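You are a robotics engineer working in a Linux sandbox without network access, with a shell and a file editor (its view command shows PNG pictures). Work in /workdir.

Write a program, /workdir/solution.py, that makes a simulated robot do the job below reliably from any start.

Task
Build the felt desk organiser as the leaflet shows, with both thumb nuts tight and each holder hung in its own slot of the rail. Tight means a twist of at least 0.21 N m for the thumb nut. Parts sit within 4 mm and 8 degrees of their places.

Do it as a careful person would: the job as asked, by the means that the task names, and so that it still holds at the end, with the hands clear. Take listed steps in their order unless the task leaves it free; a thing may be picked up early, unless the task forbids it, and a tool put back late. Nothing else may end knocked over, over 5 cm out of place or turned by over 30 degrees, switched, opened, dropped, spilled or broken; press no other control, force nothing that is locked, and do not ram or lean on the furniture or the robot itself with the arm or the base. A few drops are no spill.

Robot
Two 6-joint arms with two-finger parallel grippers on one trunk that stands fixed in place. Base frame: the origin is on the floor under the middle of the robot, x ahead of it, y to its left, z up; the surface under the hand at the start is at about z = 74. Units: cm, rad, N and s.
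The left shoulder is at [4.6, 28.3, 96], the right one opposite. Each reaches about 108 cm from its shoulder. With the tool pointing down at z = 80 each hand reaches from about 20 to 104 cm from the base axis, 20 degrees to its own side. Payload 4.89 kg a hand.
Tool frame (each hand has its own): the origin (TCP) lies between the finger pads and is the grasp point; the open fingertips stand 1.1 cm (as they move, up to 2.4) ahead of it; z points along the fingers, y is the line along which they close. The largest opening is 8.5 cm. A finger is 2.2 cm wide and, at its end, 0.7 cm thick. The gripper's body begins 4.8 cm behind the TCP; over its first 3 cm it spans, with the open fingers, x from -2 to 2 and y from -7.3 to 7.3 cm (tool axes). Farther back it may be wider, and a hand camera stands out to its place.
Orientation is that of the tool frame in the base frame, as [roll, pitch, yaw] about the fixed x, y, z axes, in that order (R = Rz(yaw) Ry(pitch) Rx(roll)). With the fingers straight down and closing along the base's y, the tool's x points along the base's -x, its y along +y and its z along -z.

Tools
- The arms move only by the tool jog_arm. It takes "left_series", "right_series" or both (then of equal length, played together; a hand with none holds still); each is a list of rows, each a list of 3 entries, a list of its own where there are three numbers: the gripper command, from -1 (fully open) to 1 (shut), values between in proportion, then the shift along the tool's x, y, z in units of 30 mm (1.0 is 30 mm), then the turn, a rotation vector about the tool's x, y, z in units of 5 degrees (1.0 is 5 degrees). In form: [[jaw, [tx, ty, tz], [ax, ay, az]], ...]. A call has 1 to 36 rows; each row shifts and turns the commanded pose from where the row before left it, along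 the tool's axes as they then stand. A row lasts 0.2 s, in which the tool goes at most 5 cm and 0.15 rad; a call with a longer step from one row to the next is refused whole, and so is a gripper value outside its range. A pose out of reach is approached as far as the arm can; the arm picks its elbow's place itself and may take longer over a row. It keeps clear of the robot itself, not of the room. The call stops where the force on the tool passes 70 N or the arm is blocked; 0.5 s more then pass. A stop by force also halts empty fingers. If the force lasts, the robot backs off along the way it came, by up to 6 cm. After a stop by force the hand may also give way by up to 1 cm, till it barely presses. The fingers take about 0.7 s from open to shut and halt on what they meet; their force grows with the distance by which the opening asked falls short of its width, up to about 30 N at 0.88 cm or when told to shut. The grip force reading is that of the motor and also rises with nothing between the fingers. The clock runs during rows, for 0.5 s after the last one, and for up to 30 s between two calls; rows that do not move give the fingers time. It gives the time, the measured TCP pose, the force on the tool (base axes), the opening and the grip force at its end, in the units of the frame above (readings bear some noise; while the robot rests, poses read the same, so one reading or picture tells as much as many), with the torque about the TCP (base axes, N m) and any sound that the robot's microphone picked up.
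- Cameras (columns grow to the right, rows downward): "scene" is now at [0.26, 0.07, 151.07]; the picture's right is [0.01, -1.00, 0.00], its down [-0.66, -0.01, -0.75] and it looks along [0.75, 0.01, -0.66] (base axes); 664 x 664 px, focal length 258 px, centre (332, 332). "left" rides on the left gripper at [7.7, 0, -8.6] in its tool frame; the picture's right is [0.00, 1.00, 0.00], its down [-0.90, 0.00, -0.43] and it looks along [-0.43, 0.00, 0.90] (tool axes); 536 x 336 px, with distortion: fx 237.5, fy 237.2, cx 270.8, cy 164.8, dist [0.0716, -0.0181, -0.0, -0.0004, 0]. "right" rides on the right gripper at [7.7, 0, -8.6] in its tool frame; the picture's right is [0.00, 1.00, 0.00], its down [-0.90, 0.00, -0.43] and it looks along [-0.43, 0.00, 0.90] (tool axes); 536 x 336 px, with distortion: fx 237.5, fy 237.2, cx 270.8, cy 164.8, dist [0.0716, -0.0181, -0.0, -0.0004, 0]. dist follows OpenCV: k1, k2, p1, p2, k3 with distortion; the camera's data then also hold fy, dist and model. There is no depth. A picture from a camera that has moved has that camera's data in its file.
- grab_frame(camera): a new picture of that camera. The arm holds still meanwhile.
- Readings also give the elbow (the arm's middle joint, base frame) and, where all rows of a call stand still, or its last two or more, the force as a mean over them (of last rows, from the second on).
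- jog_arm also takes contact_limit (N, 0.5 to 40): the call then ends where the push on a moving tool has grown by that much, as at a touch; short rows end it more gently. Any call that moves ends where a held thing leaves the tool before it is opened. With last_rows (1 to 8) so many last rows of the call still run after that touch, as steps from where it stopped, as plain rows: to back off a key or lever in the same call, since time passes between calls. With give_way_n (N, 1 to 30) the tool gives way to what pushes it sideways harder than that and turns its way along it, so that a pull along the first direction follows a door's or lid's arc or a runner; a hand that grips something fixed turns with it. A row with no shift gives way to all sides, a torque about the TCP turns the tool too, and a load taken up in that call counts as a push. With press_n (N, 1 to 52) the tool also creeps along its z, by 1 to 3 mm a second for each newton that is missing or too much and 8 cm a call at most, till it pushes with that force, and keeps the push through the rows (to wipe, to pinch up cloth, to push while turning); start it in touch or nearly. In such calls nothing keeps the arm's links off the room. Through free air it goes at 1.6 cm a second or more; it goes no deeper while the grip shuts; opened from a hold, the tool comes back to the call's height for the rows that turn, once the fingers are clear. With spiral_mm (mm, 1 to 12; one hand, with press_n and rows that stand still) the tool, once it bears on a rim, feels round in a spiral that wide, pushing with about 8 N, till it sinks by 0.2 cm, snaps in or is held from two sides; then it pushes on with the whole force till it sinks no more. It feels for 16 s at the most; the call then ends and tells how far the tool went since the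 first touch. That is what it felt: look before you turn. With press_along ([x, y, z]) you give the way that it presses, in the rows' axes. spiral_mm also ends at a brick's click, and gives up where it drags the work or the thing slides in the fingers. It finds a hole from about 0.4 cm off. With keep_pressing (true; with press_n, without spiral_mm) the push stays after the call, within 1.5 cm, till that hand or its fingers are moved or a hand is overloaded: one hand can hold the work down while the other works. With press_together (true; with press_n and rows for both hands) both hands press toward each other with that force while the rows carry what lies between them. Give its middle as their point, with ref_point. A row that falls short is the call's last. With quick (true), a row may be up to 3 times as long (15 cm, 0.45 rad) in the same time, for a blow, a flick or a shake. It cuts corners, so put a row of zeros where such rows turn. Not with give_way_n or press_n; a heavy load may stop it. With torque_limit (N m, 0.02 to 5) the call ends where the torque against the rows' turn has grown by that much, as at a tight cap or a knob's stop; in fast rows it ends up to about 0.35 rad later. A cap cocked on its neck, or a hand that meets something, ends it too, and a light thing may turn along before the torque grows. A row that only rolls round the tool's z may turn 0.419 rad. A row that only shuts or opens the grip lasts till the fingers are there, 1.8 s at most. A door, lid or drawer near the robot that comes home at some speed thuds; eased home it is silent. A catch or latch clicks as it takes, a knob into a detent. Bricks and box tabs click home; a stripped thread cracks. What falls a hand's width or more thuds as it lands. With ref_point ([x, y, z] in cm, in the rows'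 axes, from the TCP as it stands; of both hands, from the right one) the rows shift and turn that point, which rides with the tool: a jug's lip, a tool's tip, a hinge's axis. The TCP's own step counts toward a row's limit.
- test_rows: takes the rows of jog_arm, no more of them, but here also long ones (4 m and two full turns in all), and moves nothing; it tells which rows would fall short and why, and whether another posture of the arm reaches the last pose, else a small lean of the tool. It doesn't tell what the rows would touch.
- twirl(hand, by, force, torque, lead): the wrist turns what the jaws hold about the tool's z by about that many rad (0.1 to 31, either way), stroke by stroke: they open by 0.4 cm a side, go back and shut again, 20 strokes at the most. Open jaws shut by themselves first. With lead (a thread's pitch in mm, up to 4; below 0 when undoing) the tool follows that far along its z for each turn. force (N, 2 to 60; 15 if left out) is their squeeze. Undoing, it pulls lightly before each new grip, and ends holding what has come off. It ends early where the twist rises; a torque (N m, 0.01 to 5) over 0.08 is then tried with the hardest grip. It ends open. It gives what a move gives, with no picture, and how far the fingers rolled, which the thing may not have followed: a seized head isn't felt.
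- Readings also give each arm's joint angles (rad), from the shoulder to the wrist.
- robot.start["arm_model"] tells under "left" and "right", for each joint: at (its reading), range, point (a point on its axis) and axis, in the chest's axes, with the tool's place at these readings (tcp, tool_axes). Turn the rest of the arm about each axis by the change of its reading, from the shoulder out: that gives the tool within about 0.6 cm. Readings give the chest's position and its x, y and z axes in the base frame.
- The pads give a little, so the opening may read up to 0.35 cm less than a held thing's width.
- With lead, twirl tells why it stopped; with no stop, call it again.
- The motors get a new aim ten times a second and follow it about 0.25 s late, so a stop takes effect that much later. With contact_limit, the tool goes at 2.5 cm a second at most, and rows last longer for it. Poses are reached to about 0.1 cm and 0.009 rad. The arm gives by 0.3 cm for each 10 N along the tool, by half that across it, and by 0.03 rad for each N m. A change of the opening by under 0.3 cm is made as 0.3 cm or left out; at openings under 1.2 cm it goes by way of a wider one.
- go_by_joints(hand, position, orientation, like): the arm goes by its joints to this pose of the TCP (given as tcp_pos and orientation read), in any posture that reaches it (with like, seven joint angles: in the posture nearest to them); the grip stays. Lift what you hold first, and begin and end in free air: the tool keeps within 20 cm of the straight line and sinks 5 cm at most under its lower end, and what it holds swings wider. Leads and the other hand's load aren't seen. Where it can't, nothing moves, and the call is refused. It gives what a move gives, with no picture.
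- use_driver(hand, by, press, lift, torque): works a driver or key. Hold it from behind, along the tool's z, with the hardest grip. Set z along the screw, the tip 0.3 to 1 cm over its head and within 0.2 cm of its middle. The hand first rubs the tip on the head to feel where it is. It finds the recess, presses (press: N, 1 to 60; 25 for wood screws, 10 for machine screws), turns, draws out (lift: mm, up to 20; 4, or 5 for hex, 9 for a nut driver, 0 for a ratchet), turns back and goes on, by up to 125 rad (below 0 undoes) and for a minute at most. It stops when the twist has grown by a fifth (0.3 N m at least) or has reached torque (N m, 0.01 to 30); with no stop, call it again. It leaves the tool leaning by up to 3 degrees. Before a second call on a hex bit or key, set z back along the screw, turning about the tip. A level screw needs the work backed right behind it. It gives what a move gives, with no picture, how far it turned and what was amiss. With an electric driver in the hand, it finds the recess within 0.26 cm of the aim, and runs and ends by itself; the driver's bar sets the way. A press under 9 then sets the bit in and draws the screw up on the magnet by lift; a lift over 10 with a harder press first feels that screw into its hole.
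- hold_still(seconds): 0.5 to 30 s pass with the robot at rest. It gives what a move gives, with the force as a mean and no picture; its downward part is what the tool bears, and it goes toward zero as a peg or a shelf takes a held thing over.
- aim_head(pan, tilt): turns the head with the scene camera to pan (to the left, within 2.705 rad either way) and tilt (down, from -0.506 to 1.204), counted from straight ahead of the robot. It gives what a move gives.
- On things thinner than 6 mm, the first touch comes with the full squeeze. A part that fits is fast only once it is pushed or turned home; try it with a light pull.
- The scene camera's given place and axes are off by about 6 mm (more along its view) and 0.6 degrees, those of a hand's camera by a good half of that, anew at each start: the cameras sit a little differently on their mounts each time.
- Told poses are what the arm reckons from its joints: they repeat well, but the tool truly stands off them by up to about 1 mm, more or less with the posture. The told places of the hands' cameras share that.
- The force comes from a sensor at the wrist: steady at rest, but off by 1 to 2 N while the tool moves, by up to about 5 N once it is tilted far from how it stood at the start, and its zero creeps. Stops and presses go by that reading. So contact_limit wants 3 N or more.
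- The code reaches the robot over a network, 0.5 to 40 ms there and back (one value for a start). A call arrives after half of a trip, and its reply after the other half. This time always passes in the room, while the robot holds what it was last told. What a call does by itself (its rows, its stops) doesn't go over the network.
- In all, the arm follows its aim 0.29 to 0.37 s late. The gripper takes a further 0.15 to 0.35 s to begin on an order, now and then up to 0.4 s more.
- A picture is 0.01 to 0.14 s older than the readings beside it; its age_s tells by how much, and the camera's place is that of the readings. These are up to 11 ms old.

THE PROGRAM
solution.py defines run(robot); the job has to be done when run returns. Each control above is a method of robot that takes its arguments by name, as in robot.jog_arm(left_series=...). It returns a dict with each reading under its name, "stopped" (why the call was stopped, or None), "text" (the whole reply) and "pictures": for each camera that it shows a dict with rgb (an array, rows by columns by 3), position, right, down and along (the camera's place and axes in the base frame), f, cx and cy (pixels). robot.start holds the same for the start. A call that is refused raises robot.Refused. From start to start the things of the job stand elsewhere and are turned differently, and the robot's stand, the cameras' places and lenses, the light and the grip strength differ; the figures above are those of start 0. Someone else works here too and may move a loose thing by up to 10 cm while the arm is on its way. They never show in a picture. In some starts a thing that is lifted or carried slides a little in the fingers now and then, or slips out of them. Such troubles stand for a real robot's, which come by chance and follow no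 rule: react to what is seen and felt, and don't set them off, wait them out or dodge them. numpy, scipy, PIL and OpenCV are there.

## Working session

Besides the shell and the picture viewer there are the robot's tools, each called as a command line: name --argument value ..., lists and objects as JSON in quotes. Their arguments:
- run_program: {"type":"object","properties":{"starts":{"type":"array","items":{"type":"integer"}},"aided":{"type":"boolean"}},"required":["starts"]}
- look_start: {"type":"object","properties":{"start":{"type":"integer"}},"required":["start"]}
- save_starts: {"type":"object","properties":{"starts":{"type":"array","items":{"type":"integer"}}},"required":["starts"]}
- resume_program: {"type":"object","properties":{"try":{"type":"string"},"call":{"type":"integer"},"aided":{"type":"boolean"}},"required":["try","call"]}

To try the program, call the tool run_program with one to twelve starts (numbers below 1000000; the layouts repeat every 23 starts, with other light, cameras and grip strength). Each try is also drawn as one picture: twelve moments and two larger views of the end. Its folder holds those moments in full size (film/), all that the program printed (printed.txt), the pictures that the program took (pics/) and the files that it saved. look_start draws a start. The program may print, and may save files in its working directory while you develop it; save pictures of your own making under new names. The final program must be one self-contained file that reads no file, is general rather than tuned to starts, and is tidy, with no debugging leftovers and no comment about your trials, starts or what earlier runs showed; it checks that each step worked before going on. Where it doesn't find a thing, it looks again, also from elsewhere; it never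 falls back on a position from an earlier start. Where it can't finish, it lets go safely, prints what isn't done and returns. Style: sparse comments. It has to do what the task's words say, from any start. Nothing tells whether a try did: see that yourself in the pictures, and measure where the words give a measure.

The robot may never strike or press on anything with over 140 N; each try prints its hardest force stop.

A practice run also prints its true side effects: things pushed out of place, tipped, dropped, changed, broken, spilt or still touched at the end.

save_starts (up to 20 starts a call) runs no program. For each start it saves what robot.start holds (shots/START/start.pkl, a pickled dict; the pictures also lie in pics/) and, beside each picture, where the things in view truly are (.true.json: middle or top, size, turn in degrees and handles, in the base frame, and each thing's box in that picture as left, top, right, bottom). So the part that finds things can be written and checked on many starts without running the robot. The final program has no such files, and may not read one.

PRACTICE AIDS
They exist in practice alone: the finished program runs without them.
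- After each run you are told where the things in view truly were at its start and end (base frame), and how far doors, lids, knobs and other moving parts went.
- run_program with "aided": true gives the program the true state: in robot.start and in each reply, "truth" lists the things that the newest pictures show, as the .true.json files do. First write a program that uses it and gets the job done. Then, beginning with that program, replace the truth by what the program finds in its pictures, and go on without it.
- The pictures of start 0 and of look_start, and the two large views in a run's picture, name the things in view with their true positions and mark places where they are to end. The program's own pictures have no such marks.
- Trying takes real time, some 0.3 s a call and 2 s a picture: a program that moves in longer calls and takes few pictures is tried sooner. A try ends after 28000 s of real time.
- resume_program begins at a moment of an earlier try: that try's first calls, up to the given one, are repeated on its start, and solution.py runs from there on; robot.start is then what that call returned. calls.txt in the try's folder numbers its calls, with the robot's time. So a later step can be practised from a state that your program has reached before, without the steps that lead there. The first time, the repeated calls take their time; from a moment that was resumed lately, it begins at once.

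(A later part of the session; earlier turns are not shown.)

```bash
cd /workdir; cat dev/src/e_looking.py dev/src/f_handling.py
```

```text
# Looking

OVERVIEW = [(62, 5, 113, 10, 10), (80, 2, 113, 0, 12), (82, 28, 112, -15, 3), (86, 30, 112, -135, 4),
            (84, 36, 110, -85, 8), (62, 30, 113, -5, 8)]
UNSEEN = fixture_shape([(58, 135, -90, 70, TABLE, TABLE + 20)])
IN_FINGERS = np.array([0.4, 0.06, 0.4, 0.006, 0.04, 0.006])
SETTLED = np.array([0.3, 0.3, 0.001, 1e-4, 1e-4, 0.01])
PUSHED = np.array([0.6, 0.6, 0.001, 1e-4, 1e-4, 0.015])
PLAUSIBLE = 0.33


def insight(cameras, edge_sets, blockers):
    """How well each camera pose would tell where the edge sets are, relative to each other."""
    doubt = np.zeros((len(cameras), 3, 3))
    for edges in edge_sets:
        edges = edges[::1 + len(edges) // 150]
        for i, T in enumerate(cameras):
            rays = edges[:, :3] - T[:3, 3]
            x, y, z = (rays @ T[:3, :3]).T
            ok = (z > 5) & (abs(x) < z) & (y > -0.62 * z) & (y < np.where(abs(x) < 0.2 * z, 0.4, 0.1) * z)
            if ok.any():
                ok[ok] = ~blockers.hide(edges[ok, :3], T[:3, 3])
            across = np.cross(edges[ok, 3:6], unit(rays[ok]))
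            distance = norm(rays[ok], axis=1).mean() if ok.any() else 99
            doubt[i] += (EYE + 12 * inv(across.T @ across + 0.01 * EYE)) * distance ** 2
    way = unit(edge_sets[0][:, :3].mean(0) - cameras[:, :3, 3])
    return inv(doubt + 3e4 * way[:, :, None] * way[:, None])


class Lookout(Workbench):
    """Finds the things and keeps their poses up to date."""

    def shoot(self, arm):
        picture = self.robot.grab_frame(camera=arm.name)["pictures"][arm.name]
        return Shot(picture, arm.camera, hand_solids(arm.width)[:-1].at(arm.T) + self.other(arm).solids(loaded=False))

    def look_from(self, arm, T, insist=True):
        """A list with the shot from a tool pose, empty if the arm cannot get there."""
        if arm.asked < 8 and (arm.links(arm.T) + hand_solids(8.5).at(arm.T)).gap(self.obstacles(arm)) > 1:
            self.jaws(arm, 8.5)
        try:
            self.travel(arm, T, insist)
        except NoWay:
            return []
        return [self.shoot(arm)]

    def viewpoints(self, arm, target, distances, keep_out):
        """The free tool poses from which the arm's camera looks at a point."""
        heading, dip, distance, roll = np.array(list(product(range(0, 360, 15), (10, 22, 35, 50, 65, 82), distances,
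                                                             (0, 180)))).T
        R = about(Z, heading) @ about(Y, dip - 64.5) @ DOWN @ CAMERA[:3, :3] @ about(Z, roll)
        tools = pose(target - R[:, :, 2] * distance[:, None], R @ about(X, -9)) @ inv(CAMERA)
        stretch, roll, ok = arm.posture(tools)
        tools = tools[ok & (stretch < REACH - 1) & (abs(roll) < 2.7) & (tools[:, 2, 2] < -0.3)]
        return tools[(arm.links(tools) + hand_solids(8.5).at(tools)).gap(self.obstacles(arm) + keep_out) > 2.2]

    def look_around(self, arm, edge_sets, count, distances, keep_out=NOTHING, height_weight=0.6):
        """Shots by one arm from the places that together show the edge sets best."""
        tools = self.viewpoints(arm, edge_sets[0][:, :3].mean(0), distances, keep_out)
        gain = insight(tools @ CAMERA, edge_sets, solids_of(self.things()) + self.other(arm).solids(loaded=False))
        gain *= np.exp(RNG.normal(size=(len(gain), 1, 1)) * 0.3 * min(self.misses, 2))
        shots, known = [], 1e-5 * EYE
        for _ in range(count + 5):
            if len(shots) == count or not len(tools):
                break
            distance, angle = apart(tools, arm.T)
            to_come = 2e-4 * (count - len(shots) > 1) * EYE
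            doubt = np.einsum("nii,i->n", inv(known + gain + to_come), (1, 1, height_weight))
            best = np.argmin(doubt * (1 + distance / 250 + angle / 500))
            shot = self.look_from(arm, tools[best], False)
            shots, known = shots + shot, known + gain[best] * len(shot)
            distance, angle = apart(tools, tools[best])
            fresh = (distance > 7) | (angle > 90) & (not shot)
            tools, gain = tools[fresh], gain[fresh]
        return shots

    def close_ups(self, edges, count=2, distances=(19, 26)):
        """Shots of some edges by the free arm that is nearest to them, or else by the other."""
        shots = []
        for arm in sorted(self.free_arms(), key=lambda a: norm(a.shoulder - edges[:, :3].mean(0))):
            if len(shots) < count:
                self.make_room(arm)
                shots += self.look_around(arm, [edges], count - len(shots), distances)
        return shots

    def overview(self):
        shots = []
        for arm in self.free_arms():
            self.make_room(arm)
            for x, y, z, heading, tilt in OVERVIEW:
                R = about(Z, heading * arm.side) @ about(Y, -tilt) @ DOWN
                shots += self.look_from(arm, arm.pulled_in(pose((x, arm.side * (y + 4) - 4, z) - R @ CAMERA[:3, 3], R)))
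        return shots

    def others(self, *but):
        return solids_of(self.things(*but))

    def calibrate(self, shots):
        found = [part for part in self.parts.values() if not part.lost]
        doubts = [doubt_of(part) + (0, 0, 0.5 * (7 < part.shape.radius < 16), 0, 0, 0) for part in found]
        adjust(found, doubts, shots, solids_of(self.fixtures), (5, 4, 3, 2, 2), True, True)

    def survey(self):
        """Finds every part, the fixtures and the bare places of the table."""
        self.fixtures = [Thing("unseen", UNSEEN, pose())]
        shots = self.overview()
        space = Space(shots)
        self.table = space.table
        self.fixtures = [Thing("leaflet", LEAFLET, T) for T in space.leaflets()]
        plain = [p for p in self.parts.values() if p is self.base or p.shape.colour in HUES]
        for group in (plain, [p for p in self.parts.values() if p not in plain]):
            for part in group:
                value, part.T = search(part.shape, space, self.things())
                part.lost = value < 0.2
            self.calibrate(shots)
            for part in group:
                if not part.lost:
                    part.T = polish(part.shape, [part.T], shots, self.others(part))[1]
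            self.calibrate(shots)
            space.project()
        for part in self.parts.values():
            part.shots = [] if part.lost else best_shots(part, shots)
            if part.lost or merit(part, part.shots, self.others(part)) < SURE and self.confirm(part) < 0.45:
                with suppress(Lost):
                    self.locate(part, shots)
        self.note_fixtures(space)

    def note_fixtures(self, space):
        """Adds the holders that the posts and panels stand in, and whatever else is not bare table."""
        first, second, panel = (self.parts[name] for name in ("first post", "second post", "narrow panel"))
        if all(not post.lost and post.lowest() > TABLE + 1 for post in (first, second)):
            a, b = first.T[:2, 3], second.T[:2, 3]
            T = pose((*(a + b) / 2, TABLE), rot(np.arctan2(*(b - a)[::-1]) * Z))
            self.fixtures.append(Thing("peg holder", PEG_HOLDER, T))
        if not panel.lost and panel.lowest() > TABLE + 0.3:
            T = pose((*panel.centre()[:2], TABLE), rot(np.arctan2(*panel.T[1::-1, 0]) * Z))
            self.fixtures.append(Thing("slotted holder", SLOTTED_HOLDER, T))
        known = np.zeros(self.table.shape, np.uint8)
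        for corners in solids_of(self.things()).corners():
            cv2.fillConvexPoly(known, cv2.convexHull(np.int32((corners[:, 1::-1] - CORNER[1::-1]) / CELL + 0.5)), 1)
        seen = space.seen.reshape(CELLS)[..., 0] > 2
        odd = (space.ground("wood") < 0.2) & seen & ~np.bool_(cv2.dilate(known, np.ones((11, 11))))
        odd = cv2.morphologyEx(odd * cv2.erode(self.table, np.ones((7, 7))), cv2.MORPH_OPEN, np.ones((3, 3)))
        for outline in cv2.findContours(odd, cv2.RETR_EXTERNAL, cv2.CHAIN_APPROX_SIMPLE)[0]:
            middle, (a, b), angle = cv2.minAreaRect(np.float32(outline[..., ::-1] * CELL + CORNER[:2]))
            if middle[0] < 104:
                shape = fixture_shape([(-a / 2 - 0.3, a / 2 + 0.3, -b / 2 - 0.3, b / 2 + 0.3, 0, 2.5)])
                self.fixtures.append(Thing("stranger", shape, pose((*middle, TABLE), about(Z, angle))))
        self.bare = cv2.distanceTransform(np.uint8(self.table * seen), cv2.DIST_L2, 5) * CELL

    def confirm(self, part, leaning=False):
        """Looks closely at where the part is thought to be, and gives the merit of its pose."""
        shots = self.close_ups(part.edges(), 2, (19, 26) if part.shape.radius < 10 else (24, 31))
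        if not shots:
            return 0.0
        part.shots = shots + part.shots
        part.move(polish(part.shape, [part.T], best_shots(part, part.shots, 4) + shots, self.others(part), leaning)[1])
        return merit(part, shots, self.others(part))

    def locate(self, part, shots=()):
        """Looks for a part around its last place, then over the whole table."""
        shots, tried, best = list(shots), [], (0.0, part.T)
        for wide, enough in ((False, 0.45), (True, 0.42), (True, 0.37)):
            if wide:
                shots = shots[-14:] + self.overview()
            elif not shots:
                around = ring(*part.centre()[:2], TABLE + 2, 9, 40)
                shots = self.close_ups(np.vstack([around, line(around[0, :3], around[0, :3] + 3 * Z)]), 4, (32,))
            space = Space(shots, self.table)
            for leaning in (False, True):
                value, T = search(part.shape, space, self.things(part), leaning) if best[0] < SURE else (0, None)
                if value > PLAUSIBLE and is_new(part.shape, T, tried, 0.5, 8):
                    tried.append(T)
                    part.move(T)
                    part.lost, part.shots = False, best_shots(part, shots)
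                    best = max(best, (self.confirm(part, leaning), part.T, part.shots), key=lambda found: found[0])
            part.lost = best[0] < enough
            if not part.lost:
                part.move(best[1])
                part.shots = best[2]
                return
        part.searches += 1
        raise Lost(part, "was not found")

    def spread(self, part):
        """The likely errors of a part's pose: it slides between the pads that hold it, or else keeps its place."""
        arm = self.holder(part)
        if not arm:
            return np.diag(np.minimum(doubt_of(part), (0.15, 0.15, 0.06, *[0.1 / max(part.shape.radius, 5)] * 3)))
        R = arm.T[:3, :3]
        spread = block_diag(R, R)
        spread[:3, 3:] = np.cross(R.T, part.centre() - place(arm.T, 1.5 * Z)).T
        return spread * IN_FINGERS

    def follow(self, thing, spread, shots):
        """Moves the thing's pose to where the shots show it, near its last place; tells whether they do."""
        weight, seen, T = track(thing, spread, shots, self.others(thing))
        if seen < 0.45 and len(shots) > 1:
            farther = track(thing, 3 * spread, shots, self.others(thing))
            if farther[0] > weight + 3 and farther[1] > seen + 0.05:
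                _, seen, T = farther
        if seen > PLAUSIBLE:
            thing.move(T)
        return seen > PLAUSIBLE

    def refit(self, part, shots, with_base=False, doubt=None):
        """Corrects the pose of a part that is about where it is believed to be; tells whether it was seen."""
        arm, base, before = self.holder(part), self.base, self.base.T
        if with_base and not self.follow(base, np.diag(PUSHED), shots):
            raise Lost(base, "is not where it was")
        if not arm:
            part.move(base.T @ inv(before) @ part.T)
        spread = self.spread(part) if doubt is None else np.diag(doubt)
        if not self.follow(part, spread, shots):
            return False
        if with_base:
            adjust([part, base], [spread @ spread.T, SETTLED], shots, self.others(part, base), (3, 2, 1.5, 1.5),
                   shake=True, careful=True)
        if arm:
            arm.hold = inv(arm.T) @ part.T
        return True


# Handling

NEVER, BACK, SPARE = np.inf, 5.0, 0.8
MEETING = np.array([66.0, 0.0, 100.0])
LEANS = pose(R=about(X, np.array([0, -9, 9])))


def strain(arm, tools):
    stretch, roll, ok = arm.posture(tools)
    cost = 2.5 * (1 + tools[..., 2, 2]) + 1.5 * ramp(stretch, REACH - 3, REACH) + ramp(abs(roll), 2.5, 2.97)
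    for T in arm.shunned:
        cost += 4 * (norm(tools[..., :3, 3] - T[:3, 3], axis=-1) < 11) * ramp(dot(tools[..., :3, :3], T[:3, :3]).sum(-1), 2.6, 3)
    return np.where(ok & (tools[..., 2, 2] < 0.3), cost, NEVER)


def effort(arm, grasps, way, obstacles, cost=0.0, lean=LEANS[0]):
    """For each grasp, how awkward it is to take the part along a way and to reach or leave it at the way's end."""
    tools = way[:, None] @ grasps.T @ lean
    tools = np.concatenate([tools, tools[-1:] @ pose(-BACK * Z)])
    cost = cost + strain(arm, tools).max(0)
    which = np.flatnonzero(cost < NEVER)
    if len(which):
        low = grasps.hands(which, SPARE).at(tools[-2, which]).lowest() < TABLE + 0.1
        cost[which[low]], which = NEVER, which[~low]
    if len(which):
        hands = grasps.hands(which, SPARE).at(tools[:, which])
        gap = np.minimum(hands.gap(obstacles, 1.0), arm.links(tools[:, which]).gap(obstacles + TOP, 2.0) - 1).min(0)
        cost[which] += np.where(gap > -0.3, 2.5 * ramp(gap, 1.0, 0.1) ** 2 + 24 * ramp(gap, 0.15, -0.3), NEVER)
    return cost


def lowered(T, height=3.0):
    return pose(np.outer((height, 0), Z)) @ T


def fetching(arms, part, obstacles):
    """The effort to pick a part up, by lean, arm and grasp. A small part lines itself up with a leaning hand."""
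    leans = zip((0, 8, 8), LEANS[:3 if part.shape.radius < 7 else 1])
    return np.array([[effort(arm, part.shape.grasps, lowered(part.T), obstacles, fee, lean) for arm in arms]
                     for fee, lean in leans])


class Plan:
    """Finds how to get a part to one of some goals: at once, by setting it down, or from hand to hand."""

    def __init__(self, bench, part, ways, allowed=None, keep_out=None):
        self.bench, self.part, self.arms, self.ways = bench, part, bench.arms, ways
        self.obstacles, grasps, holder = bench.others(part), part.shape.grasps, bench.holder(part)
        if holder:
            grasps = Grasps([(grasps.T, grasps.width, grasps.poor), (inv(holder.hold)[None], [holder.span], [0.0])])
            self.start = np.full((2, len(grasps.T)), NEVER)
            self.start[self.arms.index(holder), -1] = 0
        else:
            efforts = fetching(self.arms, part, self.obstacles)
            self.start, self.leans = efforts.min(0), dict(zip(self.arms, efforts.argmin(0)))
        self.grasps, self.keep_out = grasps, keep_out
        barred = np.where(allowed(grasps.T), 0, NEVER) if allowed else 0
        self.ends = np.array([[effort(arm, grasps, way, keep_out or self.obstacles, barred) for way in ways]
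                              or [np.zeros(len(grasps.T))] for arm in self.arms])
        self.holding = np.tile(grasps.poor, (2, 1))
        if holder:
            self.holding[self.arms.index(bench.other(holder)), -1] = NEVER
        self.cost, self.step = self.best_step(must_rest=keep_out is not None)

    def best_step(self, must_rest):
        """The cost of the best plan and its first step: arm, grasp, what to do, and where."""
        finish = self.ends.min(1) + self.holding
        total = self.start + finish
        a, g = np.unravel_index(total.argmin(), total.shape)
        best = NEVER if must_rest else total[a, g], (self.arms[a], g, "mount", self.ends[a, :, g].argmin())
        if best[0] < 8.5 or self.start.min() == NEVER:
            return best
        best = min(best, self.by_table(finish, must_rest), key=lambda option: option[0])
        if best[0] > 14 and not must_rest:
            best = min(best, self.by_hand(finish), key=lambda option: option[0])
        return best

    def resting_places(self):
        shape, bench = self.part.shape, self.bench
        spots = np.c_[np.mgrid[63:92:1.5, -50:46:1.5].reshape(2, -1).T, np.full(20 * 64, TABLE)]
        crowd = self.obstacles + self.keep_out if self.keep_out else self.obstacles
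        space = Solids.boxes([(0, 0, 0, 0, 0, 12)]).at(pose(spots)).gap(crowd, 9.0)
        worth = np.minimum(space, 1.5 * bench.room(spots)) - 0.03 * norm(spots - self.part.centre(), axis=1)
        left, right = (arm.posture(pose(spots + 5 * Z, DOWN))[0] < REACH - 3 for arm in self.arms)
        places, turns = [], about(Z, np.arange(0, 360, 30 if shape.radius < 10 else 15))
        for zone in (left & right, left, right) * 2 + (left & right,):
            spot = spots[np.where(zone, worth, -NEVER).argmax()]
            worth[norm(spots - spot, axis=1) < 8] = -NEVER
            places.append(pose(spot, turns)[:, None] @ shape.rests)
        kinds = np.tile(np.arange(len(shape.rests)), sum(map(len, places)))
        places = np.concatenate(places).reshape(-1, 4, 4)
        ok = (shape.solids.at(places).gap(crowd) > 1.5) & (bench.room(carry(places, shape.corners)).min(1) > 1.5)
        return places[ok], kinds[ok]

    def by_table(self, finish, must_rest):
        places, kinds = self.resting_places()
        if not len(places):
            return NEVER, None
        grasps, shape = self.grasps, self.part.shape
        above = grasps.hands(slice(None), SPARE).at(shape.rests[:, None] @ grasps.T).lowest() > 0.1
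        j, g = np.nonzero(above[kinds])
        at = np.full((2, len(places), len(grasps.T)), NEVER, np.float32)
        at[:, j, g] = [strain(arm, places[j] @ grasps.T[g]) for arm in self.arms]
        fee = 3 + 0.3 * (place(places, shape.weight_at)[:, 2] - TABLE) + 0.01 * apart(places, self.part.T)[0]
        crowd = self.obstacles + self.keep_out if must_rest else self.obstacles
        checked = set()
        while len(checked) < 150:
            stages, onward = [], finish
            for _ in range(3):
                later = fee + (at + onward[:, None]).min((0, 2))
                stages.append((onward, later))
                onward = np.minimum(finish, self.holding + (at + later[:, None]).min(1))
            via = at + later[:, None]
            total = self.start + self.holding + via.min(1)
            a, g = np.unravel_index(total.argmin(), total.shape)
            if total[a, g] == NEVER:
                break
            chain = [via[a, :, g].argmin()]
            for (onward, _), (_, later) in zip(stages[::-1], stages[-2::-1]):
                b, h = np.unravel_index((at[:, chain[-1]] + onward).argmin(), onward.shape)
                if onward[b, h] < finish[b, h]:
                    chain.append((at[b, :, h] + later).argmin())
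            if checked.issuperset(chain):
                return total[a, g], (self.arms[a], g, "set down", places[chain[0]])
            for j in set(chain) - checked:
                at[:, j] = [effort(arm, grasps, lowered(places[j]), crowd) for arm in self.arms]
                checked.add(j)
        return NEVER, None

    def by_hand(self, finish):
        grasps, shape, best = self.grasps, self.part.shape, (NEVER, None)
        R = Rotation.random(500, random_state=RNG).as_matrix()
        meetings = pose(MEETING - R @ shape.middle, R)
        for a, (giver, taker) in enumerate((self.arms, self.arms[::-1])):
            before, after = self.start[a] + self.holding[a], finish[1 - a]
            gs, hs = (i[cost[i] < NEVER] for cost in (before, after)
                      for i in [np.argsort(cost + RNG.uniform(0, 1.5, len(cost)))[:70]])
            if not len(gs) or not len(hs):
                continue
            hands = grasps.hands(hs, SPARE).at(grasps.T[hs] @ pose(np.outer((0, -2.5, -BACK), Z))[:, None])
            gaps = np.array([hands.gap(hand_solids(grasps.width[g], SPARE).at(grasps.T[g]), 1.0).min(0) for g in gs])
            pairs = before[gs, None] + after[hs] + np.where(gaps > 0.2, 2.5 * ramp(gaps, 1.0, 0.2), NEVER)
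            give, take = meetings[:, None] @ grasps.T[gs], meetings[:, None] @ grasps.T[hs]
            total = 4 + pairs + 0.5 * (strain(giver, give)[:, :, None] + strain(taker, take)[:, None])
            for index in np.argsort(total, axis=None)[:3000:6]:
                m, g, h = np.unravel_index(index, total.shape)
                if total[m, g, h] >= best[0]:
                    break
                busy = giver.links(give[m, g]) + hand_solids(grasps.width[gs[g]]).at(give[m, g])
                tools = take[m, h] @ pose(np.outer((0, -10), Z))
                reaching = taker.links(tools) + hand_solids(8.5)[-3:].at(tools)
                room = self.obstacles + TOP
                if strain(taker, tools).max() < NEVER and min(reaching.gap(busy + room).min(), busy.gap(room)) > 2:
                    best = total[m, g, h], (giver, gs[g], "hand over", (meetings[m], hs[h]))
        return best


class Handler(Lookout):
    """Takes, sets down and hands over parts."""

    def settle(self, arm, goal, within, point=(0, 0, 0)):
        """Creeps on till a point in the tool's frame is where the goal has it."""
        for _ in range(3):
            distance, angle = apart(arm.T, goal, point)
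            if distance < within and angle < 6 * within:
                return
            stopped = self.glide(arm, goal, 0.6, contact_limit=8)
            if stopped:
                raise Trouble(f"the {arm.name} hand met something: {stopped}")

    def take(self, arm, part, grasp, width):
        giver = self.holder(part)
        self.make_room(arm)
        obstacles, around = self.obstacles(arm), self.others(part) + self.other(arm).solids(loaded=False)
        tools = part.T @ grasp @ pose(np.outer((10, 8, 6.5, BACK), -Z))
        gaps = (arm.links(tools) + hand_solids(width, SPARE).at(tools)).gap(obstacles)
        self.travel(arm, tools[np.argmax(arm.posture(tools)[2] * np.minimum(gaps, 1.0))])
        way = straight(arm.T, part.T @ grasp)
        hands = {spare: hand_solids(width + spare).at(way) for spare in (3, 2, 1.4, SPARE)}
        gaps = {spare: min(h.gap(around).min(), h.lowest().min() - TABLE + 0.45, 0.5) for spare, h in hands.items()}
        self.jaws(arm, width + max(gaps, key=gaps.get))
        self.inspect(arm, part)
        self.glide(arm, part.T @ grasp @ pose(-min(BACK, apart(arm.T, part.T @ grasp)[0]) * Z))
        stopped = self.glide(arm, part.T @ grasp, 0.6, contact_limit=6)
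        before = part.T
        if stopped or not self.refit(part, [self.shoot(arm)]) or apart(before, part.T, part.shape.middle)[0] > 0.7:
            self.miss(arm, part, "was not where the fingers came down")
        self.settle(arm, part.T @ grasp, 0.12)
        arm.free_load = arm.load
        self.jaws(arm, width - 0.85)
        if not width - 0.45 < arm.width < width + 0.25:
            self.jaws(arm, width + SPARE)
            self.miss(arm, part, "was not gripped as planned")
        if giver:
            self.let_go(giver)
        arm.grip(part, grasp, width)

    def miss(self, arm, part, how):
        arm.shunned.append(arm.T)
        self.back_off(arm)
        raise Trouble(f"the {part.name} {how}") if self.holder(part) else Lost(part, how)

    def inspect(self, arm, part):
        """Checks from just above the part that it is there and is not lying some other way round."""
        shot = self.shoot(arm)
        if not self.refit(part, [shot]) and not self.holder(part):
            raise Lost(part, "is not where it was")
        if part.shots:
            shots, others = best_shots(part, part.shots, 4) + [shot, shot], self.others(part)
            doubt = doubt_of(part)
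            value, T = polish(part.shape, [part.T], shots, others, doubt is FREE)
            if is_new(part.shape, T, [part.T], 1.5, 20) and value > best_fit(part.shape, [part.T], shots, others)[0][0]:
                part.T, part.shots = T, part.shots + [shot]
                raise Trouble(f"the {part.name} lies another way round")

    def back_off(self, arm):
        goal = arm.T @ pose(-BACK * Z)
        self.glide(arm, goal if arm.posture(goal)[2] else arm.pulled_in(goal), 1.0)

    def let_go(self, arm):
        arm.release()
        self.jaws(arm, arm.span + SPARE)
        self.back_off(arm)

    def lift(self, arm):
        """Draws the held part clear of its surroundings, straight up if that is free."""
        obstacles, heights = self.obstacles(arm), np.arange(0, 24, 0.5)
        aside = about(Z, np.arange(0, 360, 30)) @ X
        best = None
        for way in [Z, -arm.T[:3, 2], *unit(aside + Z), *unit(aside + 0.2 * Z)]:
            path = pose(np.outer(heights, way)) @ arm.T
            gaps = np.where(arm.posture(path)[2], arm.solids(path).gap(obstacles), -NEVER)
            end = np.argmax((gaps > 1.2) | (np.roll(gaps, -1) == -NEVER))
            if end == 0 and gaps[0] > 1.2:
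                return
            worth = min(gaps[:end + 1].min() - min(gaps[0], 0) + 0.3, 0) + min(gaps[end] - 0.3, 0)
            if best is None or worth > best[0]:
                best = worth, path[end]
        self.draw_out(arm, best[1])

    def draw_out(self, arm, goal):
        """Pulls gently at the held part; one that sticks is put back and let go, lest it take something along."""
        start, part = arm.T, arm.part
        if self.glide(arm, goal, 0.6, contact_limit=9):
            self.glide(arm, start, 0.6, contact_limit=12)
            self.let_go(arm)
            arm.shunned.append(start)
            raise Lost(part, "did not come free")

    def set_down(self, arm, T):
        part = arm.part
        self.travel(arm, pose(2 * Z) @ T @ inv(arm.hold))
        self.refit(part, [self.shoot(arm)])
        self.glide(arm, pose(0.6 * Z) @ T @ inv(arm.hold), 0.6, contact_limit=4)
        self.glide(arm, pose(-0.3 * Z) @ T @ inv(arm.hold), 0.12, contact_limit=4)
        part.T = at_height(part.shape, levelled(part.shape, part.T)[0], 0)
        self.let_go(arm)

    def put_aside(self, arm):
        """Sets the held part down anywhere, to be looked for afresh."""
        part = arm.part
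        self.advance(Plan(self, part, [], keep_out=NOTHING))
        part.lost = True

    def advance(self, plan):
        """Does the plan's first step, short of mounting; returns the arm if the part is now ready for that."""
        if plan.cost == NEVER:
            raise NoWay(f"no way to handle the {plan.part.name}")
        (arm, g, action, where), part, grasps = plan.step, plan.part, plan.grasps
        if not arm.part:
            self.take(arm, part, grasps.T[g] @ LEANS[plan.leans[arm][g]], grasps.width[g])
            arm.hold = inv(grasps.T[g])
        if action == "mount":
            return arm
        self.lift(arm)
        if action == "set down":
            self.set_down(arm, where)
        else:
            self.withdraw(self.other(arm))
            self.travel(arm, where[0] @ inv(arm.hold))
            self.take(self.other(arm), part, grasps.T[where[1]], grasps.width[where[1]])
        return None
```

```bash
cd /workdir; cat dev/src/g_building.py
```

```text
# Building. For each part in the leaflet's order: its place on the base, and the height at which it goes in.

SEATS = {"first post": (pose((-ROD, 0, PLATE)), ROD_TOP),
         "second post": (pose((ROD, 0, PLATE), about(Z, 180)), ROD_TOP),
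         "wide panel": (pose((0, 0, RIB)), POST_TOP),
         "rail": (pose((0, 0, 8.7)), POST_TOP),
         "narrow panel": (pose((0, 0, 11.1)), POST_TOP),
         "top bar": (pose((0, 0, POST_TOP)), ROD_TOP),
         "first nut": (pose((-ROD, 0, 17.2)), ROD_TOP),
         "second nut": (pose((ROD, 0, 17.2)), ROD_TOP)}
RAIL_TOP = 11.1
FEET = {name: RAIL_TOP + 0.28 - SHAPES[name].corners[:, 2].max() for name in SLOTS}
SEATS.update({name: (pose((x, -1.3, FEET[name])), FEET[name] + 1.6) for name, x in SLOTS.items()})
FRAME = Solids.join([SHAPES["base"].solids] + [SHAPES[name].solids.at(SEATS[name][0]) for name in list(SEATS)[:6]])
HANGING = nudged(pose(), np.array([0, -0.03, -0.15, 0.065, 0, 0]), np.array([0, -0.7, RAIL_TOP - 0.8]))
GROOVED = ("wide panel", "rail", "narrow panel")
TIGHT = 0.32


def coaxial(tools):
    return tools[:, 2, 2] < -0.999


def near(edges, spot, radius):
    return edges[norm(edges[:, :3] - spot, axis=1) < radius]


class Builder(Handler):
    def __init__(self, robot):
        super().__init__(robot)
        self.site, self.tight = None, set()

    def small_parts(self):
        return [part for part in self.parts.values() if part.shape.radius < 7 and not part.lost]

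    def seat(self, part):
        return self.base.T @ SEATS[part.name][0]

    def rise(self, part):
        seat, entry = SEATS[part.name]
        return entry - seat[2, 3]

    def offset(self, part, points=None):
        """How far points of the part, or else its middle, are from their seat in the base's axes; and its turn."""
        turned, seat = part.T @ part.shape.twins, self.seat(part)
        angles = apart(turned, seat)[1]
        points = part.shape.middle[None] if points is None else np.array(points, float)
        shifts = (carry(turned[angles.argmin()], points) - carry(seat, points)) @ self.base.T[:3, :3]
        return shifts.squeeze(), angles.min()

    def is_seated(self, part):
        """A holder's weight presses the rail a little into the felt, so it may hang that much lower."""
        shift, angle = self.offset(part)
        shift[2] += np.clip(-shift[2], 0, 0.3) * (part.name in SLOTS)
        tilt = 1.5 if part.shape.radius > 12 else 12 if part.shape is NUT else 7.5
        return max(norm(shift) / 0.38, angle / tilt) < 1 + 0.1 * np.clip(self.misses - 2, 0, 5)

    def is_engaged(self, part):
        """Whether the part is already on its rod, in its grooves or in its slot."""
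        if part.name in SLOTS:
            points = [(x, 0.6, RAIL_TOP - FEET[part.name]) for x in (-1, 1)]
        else:
            points = [(-14, 0, 0), (14, 0, 0)] if part.shape.radius > 12 else [(0, 0, 0), (0, 0, 2)]
        shifts, angle = self.offset(part, points)
        return (norm(shifts[:, :2], axis=1).max() < 0.5 and shifts[:, 2].min() > -1.3
                and shifts[:, 2].max() < self.rise(part) - 0.2 and (angle < 15 or part.shape is POST))

    def hover(self, part):
        """Where the part waits before it goes in, from its seat."""
        return (0, -1.3, self.rise(part) + 0.6) if part.name in SLOTS else (0, 0, self.rise(part) + 1.3)

    def plan(self, part, site=None, keep_out=None):
        base, seat = self.base.T if site is None else site, SEATS[part.name][0]
        twins, first = part.shape.twins[::2 if part.shape is NUT else 1], self.hover(part)
        if self.is_engaged(part):
            twins, first = twins[[apart(base @ seat @ twins, part.T)[1].argmin()]], self.offset(part)[0]
        shifts = np.vstack([first, np.outer(np.linspace(first[2], 0, 2 + int(first[2] / 3)), Z)])
        ways = [base @ pose(shifts) @ seat @ twin for twin in twins]
        return Plan(self, part, ways, coaxial if part.shape is NUT else None, keep_out)

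    def choose_site(self):
        """Where the base is best slid to, so that the hands reach all over it."""
        base, small = self.base, self.small_parts()
        x, y, yaw = np.mgrid[-28:5, -12:13:2, -24:25:4].reshape(3, -1)
        sites = nudged(base.T, np.c_[x, y, np.zeros((len(x), 3)), np.radians(yaw)], base.centre())
        cost = 0.1 * np.hypot(x, y) + 0.04 * abs(yaw) + 2 * (abs(x) + abs(y) + abs(yaw) > 0)
        fixed, plate = self.others(base, *small), base.shape.solids[:1]
        for t in np.linspace(0, 1, 9)[1:]:
            cost[plate.at(between(base.T, sites, t)).gap(fixed) < min(plate.at(base.T).gap(fixed) - 0.05, 1.2)] = NEVER
        fetcher = min(self.arms, key=lambda arm: norm(arm.shoulder - self.parts["wide panel"].centre()))
        probes = [(self.arms, pose([(x, 0, 21)], DOWN), 2, 900) for x in (-ROD, ROD)]
        probes += [(self.arms, pose([(x, -3.5, 18)], about(X, 15) @ DOWN), 2, 100) for x in SLOTS.values()]
        probes += [([fetcher], pose([(-3, 0, 25), (3, 0, 25)], DOWN), 6, 25)]
        for arms, tools, weight, fine in probes:
            stretch = np.min([arm.posture(sites @ tool)[0] for arm in arms for tool in tools], 0)
            cost += weight * ramp(stretch, REACH - 4, REACH - 1) + fine * ramp(stretch, REACH - 1.2, REACH + 9)
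        cost += 30 * ramp(self.room(carry(sites, base.shape.corners)).min(1), 3, 0)
        sites, cost = sites[np.argsort(cost)[:900]], np.sort(cost)[:900]
        swept = plate.at(between(base.T, sites[:, None], np.linspace(0, 1, 7)))
        cost += 6 * ramp(FRAME.at(sites).gap(fixed, 6.0), 6, 0) ** 2
        in_way = np.array([(swept.gap(p.solids()).min(1) < 1.0) & (apart(sites, base.T)[0] > 0.1) for p in small])
        cost += 3.5 * in_way.sum(0) + sum(ramp(FRAME.at(sites).gap(p.solids(), 4.0), 4, 1) * ~flags
                                          for p, flags in zip(small, in_way))
        return sites[cost.argmin()]

    def prepare(self):
        """Clears the way for the base and slides it within reach; tells whether it is there."""
        if self.site is None:
            self.site = self.choose_site()
        base, site = self.base, self.site
        swept = base.shape.solids[:1].at(straight(base.T, site, 3)).flat()
        far = apart(base.T, site)[0] > 0.9 or apart(base.T, site)[1] > 4
        later = solids_of(self.fixtures) + FRAME.at(site)
        for part in sorted(self.small_parts(), key=lambda p: not self.holder(p)):
            now, then = (fetching(self.arms, part, around).min() for around in (self.others(part), later))
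            if self.holder(part) or far and part.solids().gap(swept) < 0.9 or then > now + 6:
                self.advance(self.plan(part, site, swept + FRAME.at(site)))
                return False
        if far:
            self.drag(site)
        return not far

    def drag(self, site):
        """Slides the base over the table by its two rods."""
        base, holds = self.base, {}
        path = straight(base.T, site, 0.5)
        heading, pitch, roll, height = np.array(list(product(range(-60, 61, 15), (25, 35, 45, 55), (0, 180),
                                                             (6, 8, 10, 12, 14)))).T
        R = about(Z, heading) @ about(Y, -pitch) @ DOWN @ about(Z, roll)
        for arm in self.arms:
            rod = ROD * arm.side * np.sign(base.T[1, 0]) * X
            tools = pose(place(path, rod)[:, None] + height[:, None] * Z - R[:, :, 2], R)
            ends = tools[[0, -1]] @ pose(-BACK * Z)
            checked = np.concatenate([tools[::4], tools[-1:], ends])
            gap = (arm.links(checked) + hand_solids(4.0).at(checked)).gap(self.others(base) + TOP).min(0)
            gap = np.minimum(gap, hand_solids(4.0).at(tools[0]).gap(base.solids()))
            cost = strain(arm, checked).max(0) + 0.15 * height + 4 * ramp(gap, 1.5, 0.3) + 0.01 * abs(heading)
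            cost[(gap < 0.3) | (heading * arm.side > 15)] = NEVER
            if cost.min() == NEVER:
                raise NoWay("no way to take the base by its rods")
            holds[arm] = rod, height[cost.argmin()], R[cost.argmin()]

        def tool(arm, T):
            rod, height, R = holds[arm]
            return pose(place(T, rod) + height * Z - R[:, 2], R)

        for arm in self.arms:
            self.jaws(arm, 4.0)
            self.travel(arm, tool(arm, base.T) @ pose(-BACK * Z))
        self.check_base()
        for arm in self.arms:
            if self.glide(arm, tool(arm, base.T), 0.6, contact_limit=6):
                raise Trouble("a hand met something on its way to a rod")
        for arm in self.arms:
            self.jaws(arm, 0)
        stopped = "a rod was missed"
        if all(0.3 < arm.width < 0.9 for arm in self.arms):
            path = straight(base.T, site, 0.5)
            stopped = self.jog({arm: tool(arm, path) for arm in self.arms}, contact_limit=25)
            base.move(path[sum(apart(tool(arm, path), arm.T)[0] for arm in self.arms).argmin()])
        for arm in self.arms:
            self.jaws(arm, 4.0)
            self.back_off(arm)
        self.check_base()
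        if stopped:
            raise Trouble(f"sliding the base: {stopped}")

    def check_base(self):
        self.base.shots = [self.shoot(arm) for arm in self.arms]
        if not self.refit(self.base, self.base.shots, doubt=SETTLED):
            raise Lost(self.base, "is not where it was")

    def watch(self, arm, part, count, keep_out=NOTHING):
        """Shots of where the part meets the frame, by the free hand from around it and by the part's own hand."""
        observer, edges, spot = self.other(arm), part.edges(), part.centre()
        if part.shape.radius > 12:
            ends = carry(part.T, part.shape.middle + np.outer((-14, 14), X))
            if self.is_engaged(part):
                edge_sets = [edges, self.base.edges()] + [near(edges, end, 8) for end in ends]
                return self.look_around(observer, edge_sets, count, (24, 32), keep_out, 5.0) + [self.shoot(arm)]
            spot = min(ends, key=lambda end: norm(end - observer.shoulder))
        entry = self.base.T[2, 3] + (RAIL_TOP if part.name in SLOTS else SEATS[part.name][1])
        spot[2] = np.clip(entry, edges[:, 2].min(), edges[:, 2].max())
        edge_sets = [near(edges, spot, 6), near(self.base.edges(), spot, 8)]
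        return self.look_around(observer, edge_sets, count, (19, 26, 34), keep_out) + [self.shoot(arm)]

    def glance(self):
        return [self.shoot(arm) for arm in self.arms if not arm.is_home()]

    def lower(self, arm, goal, pace, limit):
        """Lowers the held part, yielding to chamfers that push it aside; tells whether it got there."""
        blocks = 0
        for _ in range(6):
            height = arm.T[2, 3]
            if not self.glide(arm, goal, pace, contact_limit=limit + blocks):
                return True
            push = (self.feel(arm) - arm.free_load)[:3]
            blocks += int(norm(push[:2]) < max(0.5 * push[2], 1.2) and arm.T[2, 3] > height - 0.15)
            if blocks > 1:
                break
            aside = 0.07 * ramp(norm(push[:2]), 0.8, 3) * unit(push * (1, 1, 0))
            goal = pose(aside) @ goal
            self.glide(arm, pose(aside + 0.04 * Z) @ arm.T)
        return False

    def is_caught(self, arm):
        """Whether the held part withstands a light pull."""
        start = arm.T
        caught = self.glide(arm, pose(0.6 * Z) @ start, 0.12, contact_limit=4)
        self.glide(arm, start, 0.3, contact_limit=4)
        return bool(caught)

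    def enter(self, arm, part, tool):
        """Gets the held part started on its rod or in its slot; into the grooves it goes one end first."""
        rise = self.rise(part)
        scatter = RNG.normal(size=3) * (0.05, 0.05, 0) * min(self.misses, 2)
        start = pose(scatter + (0, -0.06 * (part.name in SLOTS), rise + 0.4))
        if part.name in GROOVED:
            start = nudged(start, np.array([-0.35, 0, 0, 0, 0.04, 0]), np.array([14.4, 0, POST_TOP + 0.4]))
        arm.free_load = self.feel(arm)
        self.settle(arm, tool(start), 0.07, place(inv(tool(pose())) @ self.seat(part), (0, 0, 0)))
        if part.shape is NUT:
            for limit in (4, 7):
                self.glide(arm, tool(pose(-1.3 * Z) @ start), 0.12, contact_limit=limit)
                if self.is_caught(arm):
                    return True
            return self.misses > 1 and self.is_engaged(part)
        if not self.lower(arm, tool(pose(-1.1 * Z) @ start), 0.12, 3.5 if part.name in SLOTS else 4):
            return False
        if part.name in GROOVED:
            self.glide(arm, tool(pose((0.45, 0, -1.1)) @ start), 0.12, contact_limit=5)
            if not self.lower(arm, tool(pose((0.1, 0, rise - 0.7))), 0.06, 5):
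                return False
        return part.shape.radius < 12 or abs((self.feel(arm) - arm.free_load)[3:] @ self.base.T[:3, 1]) < 0.24

    def joggle(self, arm):
        """Eases the held part off the step that a rod has below its thread."""
        self.glide(arm, pose(0.08 * Z) @ arm.T)
        for _ in range(4):
            push = (self.feel(arm) - arm.free_load) * (1, 1, 0, 0, 0, 1)
            if norm(push[:3]) < 1.5 and abs(push[5]) < 0.12:
                break
            self.glide(arm, nudged(arm.T, push * (0.03, 0.03, 0, 0, 0, 0.025), arm.T[:3, 3]))
        t = np.linspace(0, 2 * np.pi, 37)
        shifts = np.c_[0.13 * np.sin(2 * t), 0.2 * np.sin(5 * t), -0.06 * t] @ self.base.T[:3, :3].T
        self.jog({arm: pose(shifts) @ arm.T}, contact_limit=15)

    def seat_down(self, arm, part, tool):
        """Lowers the entered part till just over its seat. The felt is soft and a push would wedge the rail."""
        x, y, z = self.offset(part)[0]
        if z > 1.5:
            self.lower(arm, tool(pose((0 if part.name in GROOVED else x / 2, y / 2, 0.6))), 0.5, 9)
        height = tool(pose(0.1 * Z))[2, 3]
        for attempt in range(4):
            self.glide(arm, pose((height - arm.T[2, 3]) * Z) @ arm.T, 0.15, contact_limit=4 + min(self.misses, 4))
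            if part.name in GROOVED or part.name in SLOTS or arm.T[2, 3] < height + 0.2 or attempt == 3:
                break
            self.joggle(arm)

    def untwist_rail(self, arm):
        """The holders' weight wedges the rail in its grooves. A light push back frees it to rise with the felt."""
        self.glide(arm, pose(0.5 * self.base.T[:3, 1]) @ arm.T, 0.1, contact_limit=4)

    def is_seen_in(self, arm, part):
        """Whether the part is seen on its rod, in its grooves or in its slot; in doubt it looks from more sides."""
        retreat, shots, hold = arm.solids(arm.T @ pose(-BACK * Z), False), [], arm.hold
        for count in (1 + (part.name in SLOTS), 2):
            if arm.part:
                arm.hold, part.T = hold, arm.T @ hold
            shots += self.watch(arm, part, count, retreat)
            if self.refit(part, shots, True) and self.is_engaged(part):
                return True
        return False

    def insert(self, arm, part, seat):
        """Brings the held part to its seat, given in the base's frame, and lets go of it once it is seen there."""
        hover, observer = pose(self.hover(part)), self.other(arm)

        def tool(shift):
            return self.base.T @ shift @ seat @ inv(arm.hold)

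        def give_up(why):
            self.misses += 1
            self.draw_out(arm, pose((tool(hover)[2, 3] - arm.T[2, 3]) * Z) @ arm.T)
            raise Trouble(f"the {part.name} {why}")

        if not self.is_engaged(part):
            if abs(self.offset(part)[0][:2]).max() > 2:
                self.lift(arm)
            for _ in range(3):
                self.travel(arm, tool(hover))
                if not self.refit(part, self.watch(arm, part, 2), True):
                    self.misses += 1
                    if self.misses % 3 == 0:
                        self.put_aside(arm)
                    raise Trouble(f"the {part.name} cannot be made out in the hand")
                if norm(carry(tool(hover) @ arm.hold - part.T, part.shape.corners), axis=1).max() < 0.8:
                    break
            if observer.solids().gap(arm.solids(straight(arm.T, tool(pose()), 3)).flat()) < 2:
                self.withdraw(observer)
            self.glide(arm, tool(hover), 0.6)
            if not self.enter(arm, part, tool):
                give_up("did not go in")
        if part.shape is NUT:
            self.tighten(arm, part)
        else:
            self.seat_down(arm, part, tool)
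        if not self.is_seen_in(arm, part) and arm.part:
            give_up("did not go down")
        if arm.part and abs(self.offset(part)[0][2] - 0.1) > 0.25:
            self.seat_down(arm, part, tool)
        if part.name in SLOTS:
            self.untwist_rail(arm)
        self.let_go(arm)
        if part.name in SLOTS:
            part.T = self.base.T @ HANGING @ seat
        if not self.refit(part, self.glance(), True, np.r_[0.2, 0.2, 0.3, [0.2 / part.shape.radius] * 3]):
            raise Lost(part, "is not to be seen in its place")
        if not self.is_seated(part):
            self.misses += 1
            raise Trouble(f"the {part.name} is not yet in its place")

    def tighten(self, arm, part):
        arm.release()
        stops = 0
        for _ in range(7):
            reply = self.read(self.robot.twirl(hand=arm.name, by=31, force=25, torque=TIGHT, lead=1.0), True)
            stops += "torque" in (reply["stopped"] or "")
            if stops > 1:
                self.tight.add(part)
                break
        arm.asked, part.T = arm.width, self.seat(part)

    def mount(self, part):
        """Does the next step for a part; tells whether it is in place."""
        if not self.holder(part) and self.is_seated(part) and (part.shape is not NUT or part in self.tight):
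            self.base.mounted.append(part)
            hung = sum(other.name in SLOTS for other in self.base.mounted)
            for other in self.base.mounted:
                if other.name not in SLOTS:
                    other.T = pose(-0.05 * hung * (other.name in GROOVED[1:]) * Z) @ self.seat(other)
            self.misses, self.left.shunned, self.right.shunned = 0, [], []
            return True
        plan = self.plan(part)
        arm = self.advance(plan)
        if arm:
            self.insert(arm, part, inv(self.base.T) @ plan.ways[plan.step[3]][-1])
        return False

    def assign(self, first, second):
        """Gives two like parts the seats that are the easier to get them to."""
        if first.lost or second.lost or second in self.base.mounted:
            return
        costs = []
        for _ in range(2):
            costs.append(sum(min(self.plan(part).cost, 50) for part in (first, second)))
            first.T, second.T, first.shots, second.shots = second.T, first.T, second.shots, first.shots
        if costs[1] < costs[0]:
            first.T, second.T, first.shots, second.shots = second.T, first.T, second.shots, first.shots

    def locate(self, part, shots=()):
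        """The frame, and a part that was last seen in it, are first looked for in their places."""
        if part.mounted:
            part.lost = not self.follow(part, 2 * np.diag(PUSHED), self.close_ups(part.edges(), 3, (28, 36)))
        elif self.site is not None and part is not self.base and self.is_engaged(part):
            part.lost, part.shots = False, []
            part.lost = self.confirm(part, True) < 0.45
        else:
            part.lost = True
        if part.lost:
            super().locate(part, shots)

    def persist(self, step, *needed):
        """Repeats a step until it tells that it is done, and picks up after whatever goes wrong."""
        troubles = 0
        for _ in range(32):
            try:
                for part in self.parts.values():
                    if part.lost and part.searches < 2:
                        self.locate(part)
                if troubles > 9 or any(part.lost for part in (self.base, *needed)):
                    break
                if step():
                    return True
            except (Trouble, self.robot.Refused) as trouble:
                print(trouble)
                troubles += 1
        return False

    def let_be(self):
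        """Sets down whatever is held and draws both hands back."""
        for attempt, arm in product(range(3), self.arms):
            with suppress(Trouble, self.robot.Refused):
                if arm.part and self.is_engaged(arm.part):
                    self.let_go(arm)
                elif arm.part and attempt < 2:
                    self.put_aside(arm)
                elif arm.part:
                    self.glide(arm, pose((TABLE - 0.5 - arm.part.lowest()) * Z) @ arm.T, 0.5, contact_limit=4)
                    self.let_go(arm)
                self.withdraw(arm)

    def mount_all(self):
        """Does the leaflet's open steps in their order; tells whether at least the frame stands."""
        for name in SEATS:
            part = self.parts[name]
            if part in self.base.mounted:
                continue
            if name.startswith("first"):
                self.assign(part, self.parts[name.replace("first", "second")])
            if not self.persist(partial(self.mount, part), part):
                if name not in SLOTS and part.shape is not NUT:
                    return False
                self.let_be()
        return True

    def review(self):
        """Looks the holders over once more; one that is not seen in its slot is an open step again."""
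        hung = [part for part in self.base.mounted if part.name in SLOTS]
        shots = self.close_ups(np.vstack([part.edges() for part in hung]), 3, (24, 31)) if hung else []
        for part in hung if shots else []:
            self.base.mounted.remove(part)
            part.lost = not (self.refit(part, shots, True) and self.is_engaged(part))
            self.base.mounted += [part] * (not part.lost)
        return True

    def build(self):
        self.survey()
        self.persist(self.prepare, self.parts["wide panel"])
        if self.mount_all():
            self.persist(self.review)
            self.mount_all()


def run(robot):
    builder = Builder(robot)
    try:
        builder.build()
    except (Trouble, robot.Refused) as trouble:
        print(trouble)
    builder.let_be()
    missing = [name for name in SEATS if builder.parts[name] not in builder.base.mounted]
    print("Not done: " + ", ".join(missing) if missing else "The organiser is built.")
```

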